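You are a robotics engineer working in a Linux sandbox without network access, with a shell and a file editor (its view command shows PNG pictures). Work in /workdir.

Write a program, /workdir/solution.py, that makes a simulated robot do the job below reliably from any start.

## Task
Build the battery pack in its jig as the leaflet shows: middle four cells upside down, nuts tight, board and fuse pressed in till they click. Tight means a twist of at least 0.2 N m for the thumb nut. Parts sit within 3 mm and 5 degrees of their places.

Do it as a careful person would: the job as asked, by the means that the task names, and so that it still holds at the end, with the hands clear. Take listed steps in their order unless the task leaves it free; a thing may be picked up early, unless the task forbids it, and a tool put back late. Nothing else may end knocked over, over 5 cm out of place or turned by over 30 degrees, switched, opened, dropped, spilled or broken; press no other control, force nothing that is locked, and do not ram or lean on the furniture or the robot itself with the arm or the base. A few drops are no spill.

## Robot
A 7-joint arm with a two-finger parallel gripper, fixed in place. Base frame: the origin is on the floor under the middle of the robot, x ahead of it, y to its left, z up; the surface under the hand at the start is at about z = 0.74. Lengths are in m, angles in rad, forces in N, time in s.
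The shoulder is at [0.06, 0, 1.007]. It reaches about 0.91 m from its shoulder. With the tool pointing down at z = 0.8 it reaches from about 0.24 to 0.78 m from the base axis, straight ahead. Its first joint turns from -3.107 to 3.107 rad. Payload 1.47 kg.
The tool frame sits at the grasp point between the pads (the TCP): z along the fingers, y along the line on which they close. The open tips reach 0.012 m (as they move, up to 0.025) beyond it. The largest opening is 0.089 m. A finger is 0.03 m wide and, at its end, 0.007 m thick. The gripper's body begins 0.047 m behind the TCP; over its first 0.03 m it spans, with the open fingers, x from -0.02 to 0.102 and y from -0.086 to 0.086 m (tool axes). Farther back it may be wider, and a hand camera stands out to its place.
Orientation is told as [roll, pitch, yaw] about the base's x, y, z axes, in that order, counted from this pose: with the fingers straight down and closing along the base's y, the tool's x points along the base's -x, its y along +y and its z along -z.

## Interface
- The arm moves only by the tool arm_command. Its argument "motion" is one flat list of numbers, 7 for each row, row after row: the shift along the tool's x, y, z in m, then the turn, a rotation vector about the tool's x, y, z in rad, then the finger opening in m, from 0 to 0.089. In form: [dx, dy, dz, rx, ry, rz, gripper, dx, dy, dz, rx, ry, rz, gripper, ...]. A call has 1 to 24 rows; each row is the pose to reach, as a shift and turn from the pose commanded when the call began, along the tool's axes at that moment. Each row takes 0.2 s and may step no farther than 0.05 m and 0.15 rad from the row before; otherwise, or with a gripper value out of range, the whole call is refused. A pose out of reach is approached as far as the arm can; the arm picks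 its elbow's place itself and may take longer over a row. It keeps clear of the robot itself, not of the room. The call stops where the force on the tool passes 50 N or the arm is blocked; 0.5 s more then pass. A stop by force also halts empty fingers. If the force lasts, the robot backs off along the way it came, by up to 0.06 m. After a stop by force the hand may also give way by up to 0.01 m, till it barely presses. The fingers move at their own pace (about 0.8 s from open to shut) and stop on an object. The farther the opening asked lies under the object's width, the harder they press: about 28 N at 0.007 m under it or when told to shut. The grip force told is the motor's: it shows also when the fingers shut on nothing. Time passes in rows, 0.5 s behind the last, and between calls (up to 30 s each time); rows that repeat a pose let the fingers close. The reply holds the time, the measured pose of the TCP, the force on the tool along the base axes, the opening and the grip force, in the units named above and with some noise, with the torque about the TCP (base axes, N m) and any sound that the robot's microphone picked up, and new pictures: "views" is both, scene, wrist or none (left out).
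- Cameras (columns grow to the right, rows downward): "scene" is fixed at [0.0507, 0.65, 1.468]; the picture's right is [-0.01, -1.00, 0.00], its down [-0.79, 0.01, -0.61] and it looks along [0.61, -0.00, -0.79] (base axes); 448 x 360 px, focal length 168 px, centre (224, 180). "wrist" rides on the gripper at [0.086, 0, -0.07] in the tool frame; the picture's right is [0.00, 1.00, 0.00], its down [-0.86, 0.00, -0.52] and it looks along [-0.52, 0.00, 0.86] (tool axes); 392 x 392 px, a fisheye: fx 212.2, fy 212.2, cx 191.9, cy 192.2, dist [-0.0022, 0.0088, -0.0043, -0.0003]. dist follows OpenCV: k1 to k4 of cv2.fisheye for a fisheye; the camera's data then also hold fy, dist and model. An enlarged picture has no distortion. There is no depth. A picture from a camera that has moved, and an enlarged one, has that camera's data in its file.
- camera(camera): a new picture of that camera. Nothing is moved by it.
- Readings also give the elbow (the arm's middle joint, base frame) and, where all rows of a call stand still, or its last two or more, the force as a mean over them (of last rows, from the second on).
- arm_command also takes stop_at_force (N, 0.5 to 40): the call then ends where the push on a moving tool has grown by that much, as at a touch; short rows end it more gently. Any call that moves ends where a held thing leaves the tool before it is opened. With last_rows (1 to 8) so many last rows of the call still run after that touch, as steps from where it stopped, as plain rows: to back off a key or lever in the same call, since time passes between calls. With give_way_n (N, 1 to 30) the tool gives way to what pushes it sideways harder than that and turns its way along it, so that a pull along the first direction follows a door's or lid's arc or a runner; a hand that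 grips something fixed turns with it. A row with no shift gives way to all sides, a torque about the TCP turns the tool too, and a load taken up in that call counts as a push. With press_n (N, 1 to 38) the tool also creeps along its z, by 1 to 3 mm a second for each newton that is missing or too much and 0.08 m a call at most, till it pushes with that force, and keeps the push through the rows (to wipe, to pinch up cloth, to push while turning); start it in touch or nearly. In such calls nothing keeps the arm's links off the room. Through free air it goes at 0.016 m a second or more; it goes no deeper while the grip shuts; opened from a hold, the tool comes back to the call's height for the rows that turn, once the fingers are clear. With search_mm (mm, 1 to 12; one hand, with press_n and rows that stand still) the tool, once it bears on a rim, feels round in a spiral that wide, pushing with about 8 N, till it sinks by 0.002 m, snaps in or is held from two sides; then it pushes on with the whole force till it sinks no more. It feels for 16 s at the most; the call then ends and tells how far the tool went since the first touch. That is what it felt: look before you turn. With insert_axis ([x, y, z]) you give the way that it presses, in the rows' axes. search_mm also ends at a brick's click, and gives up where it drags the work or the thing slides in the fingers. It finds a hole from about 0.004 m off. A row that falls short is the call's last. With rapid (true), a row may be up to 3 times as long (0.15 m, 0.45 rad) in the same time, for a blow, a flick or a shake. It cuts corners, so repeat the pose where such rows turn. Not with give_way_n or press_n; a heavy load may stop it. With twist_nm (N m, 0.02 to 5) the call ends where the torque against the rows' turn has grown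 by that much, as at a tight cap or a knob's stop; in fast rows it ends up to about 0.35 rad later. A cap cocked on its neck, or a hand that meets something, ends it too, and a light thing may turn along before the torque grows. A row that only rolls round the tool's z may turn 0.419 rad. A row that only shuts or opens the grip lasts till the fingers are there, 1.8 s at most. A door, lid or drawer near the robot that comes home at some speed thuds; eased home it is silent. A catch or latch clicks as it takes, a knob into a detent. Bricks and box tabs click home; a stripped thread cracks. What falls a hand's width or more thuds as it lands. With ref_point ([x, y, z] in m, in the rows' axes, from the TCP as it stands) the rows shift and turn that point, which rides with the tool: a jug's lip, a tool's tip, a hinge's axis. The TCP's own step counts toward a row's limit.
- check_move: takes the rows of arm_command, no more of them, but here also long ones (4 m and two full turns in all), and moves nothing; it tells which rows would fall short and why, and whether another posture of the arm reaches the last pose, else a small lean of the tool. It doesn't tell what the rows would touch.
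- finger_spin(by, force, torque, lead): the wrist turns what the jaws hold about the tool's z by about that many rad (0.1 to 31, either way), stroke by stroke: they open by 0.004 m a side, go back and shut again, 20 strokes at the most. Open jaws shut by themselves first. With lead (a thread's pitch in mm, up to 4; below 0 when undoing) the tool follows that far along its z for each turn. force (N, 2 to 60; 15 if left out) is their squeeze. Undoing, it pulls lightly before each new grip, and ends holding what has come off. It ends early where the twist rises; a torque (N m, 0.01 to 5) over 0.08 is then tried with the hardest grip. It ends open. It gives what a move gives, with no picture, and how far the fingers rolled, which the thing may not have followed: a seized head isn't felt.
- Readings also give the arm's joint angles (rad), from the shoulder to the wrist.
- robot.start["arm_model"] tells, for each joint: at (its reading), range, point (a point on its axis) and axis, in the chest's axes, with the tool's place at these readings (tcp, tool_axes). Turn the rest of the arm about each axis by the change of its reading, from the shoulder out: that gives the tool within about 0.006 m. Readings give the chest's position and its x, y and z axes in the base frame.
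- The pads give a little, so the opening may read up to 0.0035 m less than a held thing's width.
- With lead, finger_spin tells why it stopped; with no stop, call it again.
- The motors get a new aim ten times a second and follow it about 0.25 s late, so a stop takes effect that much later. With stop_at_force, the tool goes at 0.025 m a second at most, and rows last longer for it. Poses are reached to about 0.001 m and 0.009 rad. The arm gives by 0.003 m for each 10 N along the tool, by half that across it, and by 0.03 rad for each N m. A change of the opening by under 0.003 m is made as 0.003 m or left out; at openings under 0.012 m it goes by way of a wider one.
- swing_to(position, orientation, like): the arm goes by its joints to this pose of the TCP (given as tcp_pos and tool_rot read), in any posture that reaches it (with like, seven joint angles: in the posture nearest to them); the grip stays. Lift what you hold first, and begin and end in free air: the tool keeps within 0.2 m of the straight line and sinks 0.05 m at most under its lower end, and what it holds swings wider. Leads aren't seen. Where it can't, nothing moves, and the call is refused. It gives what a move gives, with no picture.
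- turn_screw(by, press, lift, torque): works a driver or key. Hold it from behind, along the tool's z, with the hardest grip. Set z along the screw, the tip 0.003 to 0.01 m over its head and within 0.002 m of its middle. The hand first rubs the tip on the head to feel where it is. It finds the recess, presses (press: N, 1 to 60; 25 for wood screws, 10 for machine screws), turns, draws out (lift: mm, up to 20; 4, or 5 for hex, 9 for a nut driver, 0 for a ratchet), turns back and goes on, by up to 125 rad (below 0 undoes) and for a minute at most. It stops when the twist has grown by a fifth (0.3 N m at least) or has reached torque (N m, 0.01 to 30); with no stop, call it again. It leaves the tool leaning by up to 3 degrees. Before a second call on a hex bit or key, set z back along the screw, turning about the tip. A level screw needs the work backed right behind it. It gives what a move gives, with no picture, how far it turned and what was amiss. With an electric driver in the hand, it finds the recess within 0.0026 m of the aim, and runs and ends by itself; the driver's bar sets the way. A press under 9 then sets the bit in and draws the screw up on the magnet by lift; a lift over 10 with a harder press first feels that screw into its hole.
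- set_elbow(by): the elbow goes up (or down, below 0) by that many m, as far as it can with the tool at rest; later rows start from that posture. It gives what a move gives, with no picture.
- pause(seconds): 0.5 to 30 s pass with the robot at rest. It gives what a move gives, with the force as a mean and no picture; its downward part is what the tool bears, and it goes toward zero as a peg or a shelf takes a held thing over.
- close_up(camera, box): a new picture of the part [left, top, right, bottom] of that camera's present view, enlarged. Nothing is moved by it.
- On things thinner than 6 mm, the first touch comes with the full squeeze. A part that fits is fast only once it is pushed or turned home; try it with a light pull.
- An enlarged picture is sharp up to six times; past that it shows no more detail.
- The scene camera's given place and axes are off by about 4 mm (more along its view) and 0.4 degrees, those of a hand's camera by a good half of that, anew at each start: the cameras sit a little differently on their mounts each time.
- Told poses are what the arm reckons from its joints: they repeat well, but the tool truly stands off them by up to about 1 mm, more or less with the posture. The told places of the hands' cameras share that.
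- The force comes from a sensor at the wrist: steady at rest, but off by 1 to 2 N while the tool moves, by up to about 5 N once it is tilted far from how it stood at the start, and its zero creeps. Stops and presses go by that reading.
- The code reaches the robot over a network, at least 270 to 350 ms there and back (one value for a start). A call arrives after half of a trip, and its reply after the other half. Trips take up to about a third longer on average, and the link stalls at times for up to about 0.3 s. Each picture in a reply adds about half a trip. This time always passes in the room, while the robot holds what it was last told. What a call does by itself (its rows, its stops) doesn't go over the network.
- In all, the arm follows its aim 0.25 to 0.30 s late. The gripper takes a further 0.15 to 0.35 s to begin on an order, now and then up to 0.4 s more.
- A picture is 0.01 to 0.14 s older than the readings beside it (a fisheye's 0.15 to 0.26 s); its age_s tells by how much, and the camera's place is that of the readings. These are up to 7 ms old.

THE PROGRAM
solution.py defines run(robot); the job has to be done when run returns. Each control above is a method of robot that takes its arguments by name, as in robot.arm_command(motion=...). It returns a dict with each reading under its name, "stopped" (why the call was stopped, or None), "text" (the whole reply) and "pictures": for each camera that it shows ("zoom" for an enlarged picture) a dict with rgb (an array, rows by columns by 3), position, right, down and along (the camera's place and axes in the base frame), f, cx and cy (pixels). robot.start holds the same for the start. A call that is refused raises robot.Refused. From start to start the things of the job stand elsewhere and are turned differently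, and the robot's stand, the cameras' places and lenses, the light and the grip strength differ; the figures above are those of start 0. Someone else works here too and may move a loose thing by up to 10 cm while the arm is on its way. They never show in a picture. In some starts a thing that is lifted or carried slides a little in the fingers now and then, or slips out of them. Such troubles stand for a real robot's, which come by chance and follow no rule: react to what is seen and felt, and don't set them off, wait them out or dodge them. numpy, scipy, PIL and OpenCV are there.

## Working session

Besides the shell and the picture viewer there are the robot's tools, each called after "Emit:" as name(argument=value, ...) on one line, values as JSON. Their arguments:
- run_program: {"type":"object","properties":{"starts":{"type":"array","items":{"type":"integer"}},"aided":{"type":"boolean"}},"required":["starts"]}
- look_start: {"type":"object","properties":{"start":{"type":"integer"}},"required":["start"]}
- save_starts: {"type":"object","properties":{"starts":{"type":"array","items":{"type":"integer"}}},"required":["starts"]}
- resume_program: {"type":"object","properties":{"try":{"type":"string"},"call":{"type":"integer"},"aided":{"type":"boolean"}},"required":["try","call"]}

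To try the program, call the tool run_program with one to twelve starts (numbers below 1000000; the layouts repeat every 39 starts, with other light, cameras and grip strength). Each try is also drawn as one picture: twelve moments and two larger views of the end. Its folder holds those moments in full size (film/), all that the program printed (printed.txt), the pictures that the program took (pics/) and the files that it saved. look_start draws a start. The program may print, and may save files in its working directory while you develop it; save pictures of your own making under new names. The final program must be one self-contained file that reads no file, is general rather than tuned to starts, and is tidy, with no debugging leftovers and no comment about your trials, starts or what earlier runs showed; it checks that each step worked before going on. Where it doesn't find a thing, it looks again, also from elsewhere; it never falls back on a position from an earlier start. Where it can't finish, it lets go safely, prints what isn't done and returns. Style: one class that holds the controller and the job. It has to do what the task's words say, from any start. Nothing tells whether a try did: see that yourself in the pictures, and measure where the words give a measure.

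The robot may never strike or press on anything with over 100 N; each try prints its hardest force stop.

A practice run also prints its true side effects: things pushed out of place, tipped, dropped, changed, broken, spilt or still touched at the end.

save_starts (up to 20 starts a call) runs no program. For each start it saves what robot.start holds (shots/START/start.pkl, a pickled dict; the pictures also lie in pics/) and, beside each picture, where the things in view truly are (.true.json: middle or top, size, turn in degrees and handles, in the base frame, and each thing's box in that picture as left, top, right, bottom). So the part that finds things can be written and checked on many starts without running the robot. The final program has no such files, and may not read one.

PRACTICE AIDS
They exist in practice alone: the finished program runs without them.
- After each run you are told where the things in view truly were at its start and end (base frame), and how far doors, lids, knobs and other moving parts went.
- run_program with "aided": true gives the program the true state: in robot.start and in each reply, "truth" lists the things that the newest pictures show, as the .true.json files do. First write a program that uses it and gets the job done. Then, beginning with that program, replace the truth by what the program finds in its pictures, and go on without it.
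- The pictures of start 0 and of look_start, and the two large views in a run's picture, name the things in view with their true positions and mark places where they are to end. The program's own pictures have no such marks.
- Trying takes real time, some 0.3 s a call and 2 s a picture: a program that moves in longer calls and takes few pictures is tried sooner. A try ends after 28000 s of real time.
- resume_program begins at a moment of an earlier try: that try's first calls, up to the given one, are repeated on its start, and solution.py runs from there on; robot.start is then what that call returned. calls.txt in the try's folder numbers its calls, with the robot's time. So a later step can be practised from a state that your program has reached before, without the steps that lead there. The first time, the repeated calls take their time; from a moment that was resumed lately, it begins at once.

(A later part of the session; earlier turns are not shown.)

```bash
cd /workdir && ls && wc -l src/* && cat src/6_job.py
```

```text
__pycache__
build.sh
dev
lg.sh
mk.py
mont.py
ov.py
pics
runs
shots
solution.py
src
start0
   234 src/1_geom.py
   281 src/2_parts.py
   282 src/3_vision.py
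   245 src/4_arm.py
   283 src/5_see.py
   528 src/6_job.py
   124 src/9_dev.py
  1977 total

    # ------------------------------------------------------------ handling

    def find(self, *parts):
        """The loose things of these kinds, the surest first; looks round if none is beyond doubt."""
        for search in range(3):
            known = sorted((thing for part in parts for thing in self.loose(part)),
                           key=lambda thing: (thing.doubts, parts.index(thing.part), -thing.score))
            if known and known[0].doubts <= search + 1:
                return [thing for thing in known if thing.doubts == known[0].doubts]
            if search < 2:
                self.grip(OPEN)
                self.survey(wide=search > 0)
        raise RuntimeError(f"no {parts[0].name} is to be seen")

    def confirm(self, thing):
        """Makes sure from where the hand is that a thing lies where the map has it, and measures it."""
        self.look()
        if not any(other is thing for other in self.things):
            raise RuntimeError(f"the {thing.part.name} isn't where it was")
        if not self.measure(thing):
            thing.doubts += 1
            raise RuntimeError(f"the {thing.part.name} doesn't look like one from near by")

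    def inspect(self, thing):
        """Goes to look at a thing from above."""
        self.opening = max(self.opening, 0.05)
        self.travel(self.viewpoints(apply(thing.pose, thing.part.corners.mean(0)), 0.22)[0])
        self.confirm(thing)

    def take(self, thing, grasps):
        """Picks a thing up. Tells whether there was room for one of these grasps."""
        for looks in range(5):
            way = next(self.ways_to_take(thing, grasps), None)
            if way is None:
                return False
            tool = way[0] @ way[1].tool
            if looks and apart(self.aim, tool) < 0.015 and angle_between(self.aim, tool) < 0.3:
                self.seize(thing, *way)
                self.rise()
                return True
            self.opening = max(self.opening, 0.05)
            self.travel(raised(tool, HOVER))
            self.confirm(thing)
        raise RuntimeError(f"the {thing.part.name} doesn't stay put")

    def seize(self, thing, T, grasp, spare):
        """Comes down on a thing at the pose T from just over it, grips it and lifts it a little."""
        tool, self.opening = T @ grasp.tool, grasp.width + spare
        over = raised(tool, HOVER)
        self.follow(self.line(self.aim, over, 0.03) + self.line(over, raised(tool, 0.03), 0.008))
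        if self.feel(tool) > 0.002 and self.feel(tool, 3) > 0.002:
            self.shunned.append(tool)
            self.move(raised(self.aim, HOVER))
            raise RuntimeError(f"the fingers met something on their way down to the {thing.part.name}")
        self.grip(grasp.width - 0.008)
        if not -0.0045 < self.gap - grasp.width < 0.003:
            self.grip(grasp.width + spare)
            self.move(raised(self.aim, HOVER))
            raise RuntimeError(f"the fingers didn't close on the {thing.part.name}")
        centred = grasp.tool @ twist(-untwist(inv(self.tool) @ tool) * [1, 0, 1, 0, 1, 0])
        self.held, self.grasp = thing, SimpleNamespace(tool=centred, width=grasp.width)
        thing.in_pack = False
        self.move(raised(self.aim, 0.025), 0.008)

    def retake(self, thing, way):
        """Picks up a thing that has just been measured."""
        self.travel(raised(way[0] @ way[1].tool, HOVER))
        self.seize(thing, *way)
        self.rise()

    def let_go(self, spare=0.01):
        """Opens the fingers a little and draws them up off the thing."""
        thing, self.held = self.held, None
        self.grip(self.grasp.width + spare)
        across = self.aim[:3, 1]
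        self.move(pose(*0.02 * ([0, 0, 1] - across * across[2])) @ self.aim, 0.01)
        return thing

    def set_down(self, part, then=()):
        """Sets the held thing on a free spot of the mat as this part, so that a grasp of then fits it."""
        for _ in range(4):
            T = next(self.places_for(part, then), None)
            if T is None:
                break
            self.travel(raised(T @ self.grasp.tool, HOVER))
            self.look()
            self.check_hold()
            tool = T @ self.grasp.tool
            if self.has_room(raised(tool, 0.002), self.grasp.width, 0.01) and self.has_berth(self.held, T, 0.009):
                self.move(raised(tool, 0.03))
                if self.feel(raised(tool, -0.003), 3, 0.002) < 0.01:
                    thing = self.let_go()
                    thing.part, thing.pose, thing.doubts = part, T, 0
                    return thing
                self.move(raised(tool, HOVER))
            self.avoided.append(T[:2, 3])
        raise RuntimeError(f"there is no free spot for the {part.name}")

    def has_berth(self, thing, T, margin):
        """Whether a thing at this pose on the mat keeps this far from the others."""
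        return self.room(apply(raised(T, margin + MM), thing.part.skin), thing) > margin

    def places_for(self, part, then):
        corners = apply(part.rest, part.corners)
        for margin in (0.012, 0.002):
            for spot in self.free_spots(np.abs(corners[:, :2]).max(0).min() + 2 * margin):
                poses = [pose(*spot, TABLE, yaw) @ part.rest for yaw in turns(12)]
                for T in sorted(poses, key=lambda T: angle_between(T @ self.grasp.tool, self.aim)):
                    grasps = [(raised(T, 0.002), self.grasp)] + [(T, grasp) for grasp in then[:1]]
                    if self.is_mat(apply(T, part.skin)) and self.has_berth(self.held, T, 0.01 + margin) and all(
                            self.has_room(at @ grasp.tool, grasp.width, SPARE + margin) and self.reaches(at @ grasp.tool)
                            for at, grasp in grasps):
                        yield T

    def is_mat(self, points):
        return self.mat[self.on_map(points[:, :2])].mean() > 0.9

    def ways_to_shove(self, thing):
        """Poses of the fingertips behind a thing, and shifts after which the hand can take it."""
        points = apply(thing.pose, thing.part.skin)
        foot = np.r_[points[:, :2].mean(0), max(points[:, 2].min(), TABLE)]
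        out = foot[:2] - self.arm.points[0, :2]
        headings = [yaw_of(wall.pose) + turn for wall in self.things for turn in turns(4)
                    if wall is not thing and distance_to(wall.part.solids[0], apply(inv(wall.pose), points)).min() < 0.03]
        headings += [np.arctan2(out[1], out[0]) + turn for turn in sorted(wrap(turns(24)), key=abs)]
        for length, heading in product((0.03, 0.07, 0.13, 0.2), headings):
            back, side = pose(yaw=heading)[:3, :2].T
            shifts = [pose(*-back * way) for way in np.linspace(0, length, 7)]
            if not (all(self.has_berth(thing, shift @ thing.pose, 0.0001) for shift in shifts[2:])
                    and self.is_mat(apply(shifts[-1], points))):
                continue
            behind = foot + back * (((points - foot) @ back).max() + 0.005)
            tools = (fingertips_at(behind + side * aside * MM + back * 0.004 * np.tan(np.radians(tilt)), heading, tilt)
                     for aside in (0, 4, -4, 8, -8, 12, -12) for tilt in (10, 30, 45, 55))
            tool = next((tool for tool in tools if all(self.has_room(raised(shift @ tool, 0.002), RAKE, 0, thing)
                                                       for shift in shifts) and self.reaches(tool)), None)
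            if tool is not None and any(self.ways_to_take(thing, thing.part.grasps + thing.part.rough, shifts[-1])):
                yield tool, shifts[-1]

    def shove(self, thing):
        """Pushes a thing over the mat with the fingertips, to where the hand can take it."""
        way = None if thing.part is CELL else next(self.ways_to_shove(thing), None)
        if way is None:
            raise RuntimeError(f"there is no room to take the {thing.part.name}")
        tool, shift = way
        self.grip(RAKE)
        self.travel(raised(tool, 0.025))
        if self.feel(raised(tool, -0.003), 3, 0.002) < 0.005:
            start = raised(self.aim, 0.002)
            self.follow([start, start])
            self.follow(self.line(start, shift @ start, 0.004), stop_at_force=8)
            thing.pose = pose(*(self.tool - start)[:2, 3] * 0.85) @ thing.pose
        else:
            self.shunned.append(tool)
        self.move(self.aim @ pose(z=-0.03), 0.01)
        self.inspect(thing)

    def topple(self, fuse, face):
        """Tips a fuse that stands on the mat over its face. Tells whether the fingertips had room for that."""
        for side, turn in product((1, -1), turns(4)):
            way = side * face[:2] / norm(face[:2])
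            tool = fingertips_at(np.r_[fuse.pose[:2, 3], TABLE + 0.009], np.arctan2(way[1], way[0]) + turn)
            start, end, beyond = (pose(*way * length) @ tool for length in (-0.026, 0.002, 0.025))
            if self.reaches(start) and all(self.has_room(raised(T, -0.006), 0, 0) for T in (start, tool, beyond)):
                self.grip(0)
                self.travel(raised(start, 0.03))
                self.feel(start, 3)
                self.follow(self.line(self.aim, end, 0.004), stop_at_force=4)
                return True
        return False

    def lay_flat(self, fuse):
        """Sees to a fuse that doesn't lie flat on the mat: topples it, or else carries it to a free spot."""
        axes = self.measure_tumbled(fuse)
        if axes is None:
            return
        if not (abs(axes[0, 2]) < 0.2 and fuse.pose[2, 3] < TABLE + 0.012 and self.topple(fuse, axes[0])):
            heights = np.arange(-4, np.abs(axes[:, 2]) @ FUSE_BODY / MM - 1)
            grasps = (grasp for height, aside in product(heights, (0, 0.002, -0.002))
                      for axis, width in zip(axes, (5, 19)) if abs(axis[2]) < 0.65
                      for grasp in top_grasps(width, height, (0, 4, -4), leans=TILTS + FAR[:1], deep=4,
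                                              frame=pose(yaw=np.arctan2(-axis[0], axis[1])) @ pose(y=aside)))
            way = next(self.ways_to_take(fuse, grasps), None)
            if way is None:
                raise RuntimeError("there is no room to take the fuse")
            self.retake(fuse, way)
            self.set_down(TUMBLED)
        self.forget(fuse)
        self.opening = 0.05
        self.move(raised(self.aim, HOVER))
        self.look()

    def put_aside(self, thing, then=()):
        """Moves a thing, with any grasp, to a free spot where a grasp of then fits it."""
        for tries in range(4):
            if self.take(thing, thing.part.rough + thing.part.grasps):
                return self.set_down(thing.part, then)
            (self.shove if tries else self.inspect)(thing)
        raise RuntimeError(f"there is no room to take the {thing.part.name}")

    def rider_on(self, carrier):
        """A loose thing that lies on this one, if there is any."""
        middle, half, _ = carrier.part.solids[0]
        for thing in sorted(self.things, key=lambda thing: thing.doubts):
            aside = np.abs(apply(inv(carrier.pose), thing.pose[:3, 3]) - middle) - half
            if (self.is_loose(thing) and thing.part not in (*FIXED, carrier.part) and thing.doubts < 2
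                    and thing.pose[2, 3] > carrier.pose[2, 3] + 0.003 and aside[:2].max() < 0.005):
                return thing
        return None

    def fetch(self, thing, grasps):
        """Takes a thing with one of these grasps; where none fits, it first moves it to a free spot."""
        for _ in range(5 if thing.part in CARRIERS else 0):
            self.inspect(thing)
            rider = self.rider_on(thing)
            if rider is None:
                break
            (self.lay_flat if rider.part in (FUSE, TUMBLED) else self.put_aside)(rider)
        if not self.take(thing, grasps):
            self.put_aside(thing, grasps)
            if not self.take(thing, grasps):
                raise RuntimeError(f"there is no room to take the {thing.part.name}")

    # ------------------------------------------------------------ putting parts into the pack

    def placed(self, part, near=None):
        """The thing of this kind that is in the pack (near a pose), if there is one."""
        return next((thing for thing in self.things if thing.part is part and thing.in_pack
                     and (near is None or apart(thing.pose, near) < 0.01)), None)

    def seat(self, x, y, z, base=None):
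        """A pose over the jig (mm), in line with a part that is in the pack, if one is given."""
        T = self.placed(base).pose if base else self.jig.pose
        return pose(*T[:2, 3], self.jig.pose[2, 3], yaw_of(T)) @ pose(x * MM, y * MM, z * MM)

    def way_in(self, target):
        """The pose of the held part in the pack, and how far over it the fingers have to let go."""
        ways = []
        for T in self.equals(self.held.part, target):
            tool = T @ self.grasp.tool
            if self.reaches(tool):
                drop = next((drop for drop in np.arange(0, 0.02, MM)
                             if self.has_room(raised(tool, drop), self.grasp.width, 0.006)), None)
                if drop is not None:
                    ways.append((drop + 0.001 * abs(posture(self.arm, tool)[6]), len(ways), T, drop))
        if not ways:
            raise RuntimeError(f"there is no way to put the {self.held.part.name} in")
        return min(ways)[2:]

    def bears(self, way, force):
        """Presses with this force at most, and takes the load off. Tells whether the tool sank by less than way."""
        level = self.tool[2, 3] - way
        self.push(force, way + MM)
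        borne = self.tool[2, 3] > level
        self.push(0)
        return borne

    def hold_over(self, target, height):
        """Brings the held part to this height over a pose, as it is seen to sit in the fingers."""
        for looks in range(3):
            hover = raised(target @ self.grasp.tool, height)
            if looks and norm(hover[:3, 3] - self.aim[:3, 3]) < 0.003 and angle_between(hover, self.aim) < 0.03:
                break
            self.travel(hover)
            if not self.check_hold():
                raise RuntimeError(f"the {self.held.part.name} doesn't sit in the fingers as it should")

    def insert(self, target, depth, within=0.00035):
        """Lowers the held part to a pose, where it could be stopped at depth over it by a rim.

        Where it is stopped, it is tried a little to each side. Gives the pose that the part is to have.
        """
        name, (target, drop) = self.held.part.name, self.way_in(target)
        self.hold_over(target, depth + 0.008)
        goal, slack = raised(target @ self.grasp.tool, drop), min(0.003, max(depth / 2, 0.002))
        self.settle(raised(goal, depth + 0.006 - drop), within)
        goal = raised(self.aim, goal[2, 3] - self.aim[2, 3])
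        for x, y in PROBES:
            tried = pose(*self.jig.pose[:3, :3] @ [x * MM, y * MM, 0]) @ goal
            if x or y:
                over = raised(tried, self.tool[2, 3] - goal[2, 3] + 0.005)
                self.follow([raised(self.aim, 0.005), over])
            short = self.feel(tried, 5, 0.003 if depth > 0.01 else 0.0015)
            print('   insert', name, 'drop', drop, 'probe', x, y, 'short', round(short, 4))  #DBG
            if short < slack or not self.bears(short - slack, 8):
                return target
        self.move(raised(goal, depth + 0.01), 0.008)
        raise RuntimeError(f"the {name} doesn't go in")

    def plug(self, seat):
        """Sets the held fuse's blades into the socket, lined up with it by sight. Gives its seat there."""
        seat = self.way_in(seat)[0]
        self.hold_over(seat, 0.0145)
        for aside in (0, 0, 0.8, -0.8, 0, 1.6, -1.6):
            seen = self.find_socket(seat)
            goal = seen @ pose(aside * MM) @ self.grasp.tool
            self.settle(raised(goal, 0.0085), 0.0003)
            print('   plug', aside, 'settled', (apply(inv(seen), self.held.pose[:3, 3]) / MM).round(2))  #DBG
            short = self.feel(raised(self.aim, -0.0045), 3, 0.0015)
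            print('   plug', aside, 'felt', (apply(inv(seen), self.held.pose[:3, 3]) / MM).round(2), self.force - self.idle)  #DBG
            if short < 0.0005 or not self.bears(short - 0.0005, 9):
                return seat
            print('   plug', aside, 'borne', (apply(inv(seen), self.held.pose[:3, 3]) / MM).round(2))  #DBG
            self.follow([raised(self.aim, 0.004)])
            self.move(raised(seat @ self.grasp.tool, 0.0145))
        raise RuntimeError("the fuse doesn't go in")

    def leave(self, target):
        """Lets go of a part in the pack. Tells whether it then sits at its place."""
        thing = self.let_go(0.006)
        thing.pose, thing.in_pack, self.opening = target, True, max(self.opening, 0.05)
        self.move(raised(self.aim, 0.04))
        return self.sits(thing, target)

    def put_in(self, target, depth, within=0.00035):
        """Puts the held part at its place; where it comes to lie askew, it takes it and tries again."""
        thing = self.held
        for _ in range(3):
            seat = self.insert(target, depth, within)
            if self.leave(seat) or self.sits_as_seen_from_above(thing, seat):
                return
            if thing.score < SEEN:
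                self.forget(thing)
                break
            way = next(self.ways_to_take(thing, [self.grasp] + thing.part.grasps), None)
            if way is None:
                break
            self.retake(thing, way)
        raise RuntimeError(f"the {thing.part.name} doesn't sit at its place")

    def press_home(self, forces=(12, 23, 34, 45)):
        """Pushes harder and harder till a click is heard, and once more; then takes the load off."""
        for force in forces:
            home = self.clicked
            self.push(force)
            print('   push', force, self.tool[:3, 3], self.force, self.clicked)  #DBG
            if home:
                break
        self.push(0)

    def click_home(self, thing, seat):
        """Presses a part in the pack home with the fingertips, if it hasn't clicked yet, and checks that it sits."""
        seat = min(self.equals(thing.part, seat), key=lambda T: angle_between(T, thing.pose))
        if not self.clicked:
            top = max((middle + [0, 0, half[2]] for middle, half, _ in thing.part.solids), key=lambda point: point[2])
            tools = [fingertips_at(apply(seat, top), yaw_of(seat) + turn) for turn in turns(4)]
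            tool = next((tool for tool in tools if self.reaches(tool)), tools[0])
            self.grip(0)
            self.travel(raised(tool, 0.02))
            short = self.feel(raised(tool, -0.004), 3, 0.002)
            print('   fingertips', round(short - 0.004, 4))  #DBG
            there = 0.002 < short < 0.010
            if there:
                self.press_home()
            self.move(raised(self.aim, 0.03))
            self.grip(0.05)
            self.move(raised(self.aim, 0.03))
            if not there:
                self.forget(thing)
                raise RuntimeError(f"the {thing.part.name} hasn't stayed in its place")
        if not (self.clicked and (self.sits(thing, seat) or self.sits_as_seen_from_above(thing, seat))):
            raise RuntimeError(f"the {thing.part.name} hasn't clicked home")

    # ------------------------------------------------------------ the steps

    def get_ready(self):
        self.find_jig()
        self.calibrate()
        self.survey()

    def next_cell(self, grasps):
        """A cell to go on with: one that lies, else one that stands outside the tray, else any."""
        cells = self.find(CELL, LYING_CELL)
        cells.sort(key=lambda cell: (cell.part is CELL, cell.pose[2, 3] > TABLE + 0.002, apart(cell.pose, self.jig.pose)))
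        return next((cell for cell in cells if cell.part is LYING_CELL or any(self.ways_to_take(cell, grasps))), cells[0])

    def set_cell(self, x, y):
        """Sets a cell in. One that goes upside down is first laid down and then taken by its other end."""
        turned = abs(x) < 25
        cell = self.next_cell(PLUS_END if turned else CELL.grasps)
        if cell.part is CELL and turned:
            self.fetch(cell, PLUS_END)
            self.set_down(LYING_CELL, MINUS_END)
        if cell.part is LYING_CELL:
            self.fetch(cell, MINUS_END if turned else PLUS_END)
        else:
            self.fetch(cell, CELL.grasps)
        self.put_in(self.seat(x, y, 6) @ (UPSIDE_DOWN if turned else np.eye(4)), 0.07, 0.001)

    def set_part(self, part, x, z, depth, base=None):
        self.fetch(self.find(part)[0], part.grasps)
        self.put_in(self.seat(x, 0, z, base), depth)

    def set_nut(self, x):
        """Starts a nut on its stud, if there is none yet, and runs it down till it is tight."""
        seat = self.seat(x, 0, 83)
        nut = self.placed(NUT, seat)
        if nut:
            way = next(self.ways_to_take(nut, NUT.grasps), None)
            if way is None:
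                raise RuntimeError("there is no room for the fingers round a nut")
            self.opening = way[1].width + way[2]
            self.travel(raised(way[0] @ way[1].tool, 0.02))
            self.feel(way[0] @ way[1].tool)
        else:
            self.fetch(self.find(NUT)[0], NUT.grasps)
            self.insert(raised(seat, 0.0065), 0.0035)
            if self.tool[2, 2] > -np.cos(0.04):
                raise RuntimeError("the nut has tilted in the fingers")
            self.follow([self.aim @ pose(yaw=0.3 * k) for k in range(1, 8)], press_n=5, twist_nm=0.15)
            nut, self.held = self.held, None
            nut.in_pack = True
        tight = self.tighten(nut, seat)
        self.opening = 0.05
        self.move(raised(self.aim, HOVER), 0.015)
        if not (tight and self.sits(nut, seat)):
            raise RuntimeError("a nut isn't tight on the lid")

    def tighten(self, nut, seat):
        """Turns the nut between the fingers till it is tight. Tells whether it came tight."""
        axis, home = self.tool[:2, 3], (seat @ NUT.grasps[0].tool)[2, 3]
        for _ in range(6):
            reply = self.call("finger_spin", by=31, lead=1.0, torque=TIGHT)
            self.aim, self.opening = self.tool, self.gap
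            nut.pose = raised(seat, max(0, self.tool[2, 3] - home))
            if self.gap < 0.028:
                self.forget(nut)
                break
            if "rose to the torque" in (reply["stopped"] or ""):
                return True
            if self.tool[2, 3] < home - 0.002:
                break
            self.settle(tool_pose(*axis, self.tool[2, 3], heading_of(self.tool)), 0.0006)
        return False

    def set_board(self):
        seat = self.seat(12.5, 0, 83.3)
        seat[:2, 3] = (self.placed(LONG_STRIP).pose[:2, 3] + self.placed(SHORT_STRIP).pose[:2, 3]) / 2
        if not self.placed(BOARD):
            self.fetch(self.find(BOARD)[0], BOARD.grasps)
            self.clicked = False
            seat = raised(self.insert(raised(seat, 0.004), 0.009), -0.004)
            self.press_home()
            self.leave(seat)
        self.click_home(self.placed(BOARD), seat)

    def flat_fuse(self):
        """The fuse, once it lies flat on the mat."""
        for _ in range(6):
            fuse = self.find(FUSE, TUMBLED)[0]
            if fuse.part is FUSE and not fuse.doubts and fuse.pose[2, 3] < TABLE + 0.006:
                return fuse
            self.lay_flat(fuse)
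        raise RuntimeError("the fuse doesn't come to lie flat")

    def set_fuse(self):
        seat = self.seat(16, 0, 91.6, BOARD)
        if not self.placed(FUSE):
            self.fetch(self.flat_fuse(), FUSE.grasps)
            self.clicked = False
            seat = self.plug(seat)
            self.press_home([12])
            self.leave(seat)
        self.click_home(self.placed(FUSE), seat)

    def steps(self):
        return [("finding the jig and the parts", self.get_ready),
                *[(f"cell {k + 1}", self.set_cell, x, y) for k, (x, y) in enumerate(POCKETS)],
                ("upper cell holder", self.set_part, UPPER, 0, 64, 0.030),
                ("long strip", self.set_part, LONG_STRIP, -25.4, 76, 0.003, UPPER),
                ("short strip", self.set_part, SHORT_STRIP, 50.4, 76, 0.003, UPPER),
                ("lid", self.set_part, LID, 0, 78, 0.019),
                ("first nut", self.set_nut, STUDS[0]),
                ("second nut", self.set_nut, STUDS[1]),
                ("tightening the first nut again", self.set_nut, STUDS[0]),
                ("circuit board", self.set_board),
                ("fuse", self.set_fuse)]

    def recover(self):
        """Frees the hand after a step went wrong, and looks at what is there."""
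        if not self.held and self.opening < self.gap - 0.002:
            self.grip(self.gap + 0.008)
        self.rise()
        if self.held:
            self.check_hold()
            self.set_down(self.held.part)
            self.rise()
        self.grip(OPEN)
        self.look()

    def give_up(self):
        """Lets go safely: on a free spot, or else on whatever lies below."""
        with suppress(RuntimeError):
            self.recover()
        with suppress(RuntimeError):
            if self.held:
                self.feel(raised(self.aim, TABLE - self.body(self.aim)[:, 2].min()), 3)
                self.let_go()

    def build(self, steps):
        """Does the steps in their order. Gives the names of those that aren't done."""
        for done, (name, step, *arguments) in enumerate(steps):
            for attempt in range(ATTEMPTS):
                if attempt % 4 == 0:
                    self.shunned.clear()
                try:
                    if attempt:
                        self.recover()
                    step(*arguments)
                    break
                except RuntimeError as trouble:
                    print(f"{name}: {trouble}")
            else:
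                self.give_up()
                return [name for name, *_ in steps[done:]]
        return []

    def work(self):
        undone = self.build(self.steps())
        with suppress(RuntimeError):
            self.rise()
            self.move(raised(self.aim, HOVER))
        print("Not done: " + ", ".join(undone) if undone else "The pack is built.")


def run(robot):
    PackBuilder(robot).work()
```

```bash
cd /workdir && cat dev/h6.py && cat runs/021_start12/dbg.txt | tail -120
```

```text
def hook(b):
    b.get_ready(); save(b, 1)
    def do(name, f): b.build([(name, f)])
    def cross():
        f = b.flat_fuse(); G = FUSE.rough
        assert b.take(f, [g for g in G if abs(g.tool[2, 1]) > 0.9]); print('  crosswise gap', b.gap)
        b.set_down(FUSE, FUSE.grasps); b.inspect(f)
    do('cross', cross)
    def cellends():
        c = b.next_cell(PLUS_END)
        if c.part is CELL: b.fetch(c, PLUS_END); b.set_down(LYING_CELL, MINUS_END)
        assert b.take(c, [g for g in LYING_CELL.rough if g.width > 0.05][2:]); print('  ends gap', b.gap)
        b.set_down(LYING_CELL, MINUS_END); b.inspect(c)
    if b.jig.pose[0, 3] < 0.42: do('cell ends', cellends)
    all_places = b.places_for
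    def places(part, then):
        for T in all_places(part, then):
            s = T @ pose(0.016, 0, 0.0083)
            if part is not BOARD or abs(wrap(yaw_of(T) - yaw_of(b.jig.pose))) < 0.6 and any(b.reaches(E @ FUSE.grasps[0].tool) and b.has_room(raised(E @ FUSE.grasps[0].tool, 0.002), 0.019, 0.02) and (E @ FUSE.grasps[0].tool)[:3, 0] @ T[:3, 0] > 0 for E in b.equals(FUSE, s)): yield T
    def boardout():
        board = b.find(BOARD)[0]
        b.fetch(board, BOARD.grasps)
        b.places_for = places
        b.set_down(BOARD); del b.places_for
        b.rise(); b.inspect(board)
    do('board', boardout)
    board = b.loose(BOARD)[0]
    def fuse():
        seat = board.pose @ pose(0.016, 0, 0.0083)
        f = b.flat_fuse(); b.fetch(f, FUSE.grasps)
        seat = max(b.equals(FUSE, seat), key=lambda E: (E @ b.grasp.tool)[:3, 0] @ board.pose[:3, 0])
        b.way_in = lambda T: (T, 0)
        b.clicked = False
        for k in range(5):
            seat = b.plug(seat)
            if b.clicked or k == 4: break
            b.move(raised(b.aim, 0.008), 0.002)
        z = lambda: (apply(inv(seat), b.held.pose[:3, 3]) / MM).round(2)
        for force in (4, 8, 12): b.push(force); print('  F', z(), (b.force - b.idle).round(1), b.clicked)
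        b.push(0); print('  F', z(), (b.force - b.idle).round(1), b.clicked)
        print('  left', b.leave(seat), b.robot.n)
        b.click_home(f, seat); print('done', b.robot.n)
    do('fuse', fuse)
mount [-1.47 -0.49  5.6  -0.81 -3.64 -1.07] own [0.11 0.13 0.2  0.08 0.09 0.03]
  [14] jig jig share 0.90 change [-4.1  1.   0.8] [-0.   0.   0.1] at [0.4668 0.3825 0.7913]
cross: the fingers didn't close on the fuse
cross: the fingers didn't close on the fuse
  [72] arm_command [0.6904, 0.2398, 0.7691] F [0.1, 0.2, 3.4] gap 0.0111 {'stopped': 'stopped in row 1: the force on the tool passed its limit at 50 N (the readi'}
cross: the fingers didn't close on the fuse
   tumbled 93 [[-0.744, -0.227, -0.628, 0.799], [-0.661, 0.114, 0.742, 0.253], [-0.096, 0.967, -0.235, 0.756]] 0.0020518508881721387
   tumbled 108 [[0.837, 0.231, -0.496, 0.799], [0.531, -0.125, 0.838, 0.253], [0.131, -0.965, -0.227, 0.756]] 0.0020027327040435276
  REFUSED 121 swing_to it found no way there; nothing moved
   plug 0 settled [ 0.13 -0.02  7.95]
   plug 0 felt [-0.02 -0.28  6.35] [-0.1  0.4  1. ]
   plug 0 borne [ 0.2  -0.28  5.78]
   plug 0 settled [-0.21  0.2   7.98]
   plug 0 felt [-0.25  0.03  6.13] [0.  0.5 1. ]
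   plug 0 borne [-0.21 -0.08  5.83]
   plug 0.8 settled [0.51 0.23 8.4 ]
   plug 0.8 felt [ 0.49 -0.21  6.3 ] [0.2 0.4 1.3]
   plug 0.8 borne [0.93 0.26 5.85]
   plug -0.8 settled [-0.84  0.12  8.19]
   plug -0.8 felt [-0.81 -0.33  6.14] [-0.1  0.2  1.6]
   plug -0.8 borne [-0.64 -0.5   5.54]
   plug 0 settled [ 0.17 -0.07  7.8 ]
   plug 0 felt [ 0.03 -0.42  6.25] [0.  0.4 1. ]
   plug 0 borne [ 0.2  -0.59  5.25]
   plug 1.6 settled [ 1.71 -0.15  8.44]
   plug 1.6 felt [1.46 0.22 5.14] [-0.1 -0.1  1.4]
   plug 0 settled [ 0.18 -0.14  7.26]
   plug 0 felt [-0.   -0.42  5.9 ] [0.3 0.3 1.4]
   plug 0 settled [-0.14 -0.31  7.68]
   plug 0 felt [-0.24 -0.49  5.98] [0.2 0.  1.2]
   plug 0 settled [-0.17  0.11  7.85]
   plug 0 felt [-0.03 -0.3   5.67] [ 0.3 -0.1  0.9]
   plug 0 borne [-0.13  0.31  5.57]
   plug 0 settled [-0.24  0.12  7.88]
   plug 0 felt [-0.19 -0.69  5.22] [-0.4 -0.1  1.2]
   plug 0 settled [-0.01 -0.3   8.22]
   plug 0 felt [-0.18 -0.65  6.24] [-0.3  0.   1.2]
   plug 0 borne [-0.21  0.76  6.09]
   plug 0 settled [ 0.18 -0.28  7.61]
   plug 0 felt [-0.41 -0.65  5.89] [0.4 0.1 0.1]
   plug 0 borne [-0.51 -0.35  5.93]
   plug 0.8 settled [ 0.59 -0.2   8.54]
   plug 0.8 felt [ 0.42 -0.1   5.64] [ 0.2 -0.2  0.5]
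   plug 0.8 borne [0.29 0.12 5.54]
   plug -0.8 settled [-0.78  0.13  8.56]
   plug -0.8 felt [-0.97  0.01  5.96] [-0.1  0.3  0.8]
  F [-0.13  0.95  5.93] [ 1.1 -0.1  2.4] False
  F [-0.05  0.96  5.8 ] [-0.2 -0.6  6.2] False
  F [-0.02  0.92  5.79] [-0.8 -1.7 10.7] False
  F [-0.46  1.76  6.55] [-0.4  0.2  1.7] False
  [381] sits fuse share 0.00 change [ 0. -0. -0.] [-0.  0. -0.] at [0.4288 0.1874 0.7578]
  left False 381
   fingertips 0.0057
   push 12 [0.4318 0.1887 0.7963] [ 0.8  0.6 10.1] False
   push 23 [0.4344 0.1913 0.7922] [-1.5  1.1 21.4] False
   push 34 [0.4385 0.1945 0.7904] [ 1.   1.9 32.9] False
  [399] arm_command [0.4248, 0.1874, 0.7647] F [0.3, 0.4, 0.1] gap 0.0 {'stopped': 'stopped in row 1: the force on the tool passed its limit at 50 N (the readi'}
   push 45 [0.4248 0.1874 0.7647] [0.3 0.4 0.1] False
fuse: the fuse hasn't clicked home
fuse: there is no room to take the fuse
fuse: there is no room to take the fuse
```

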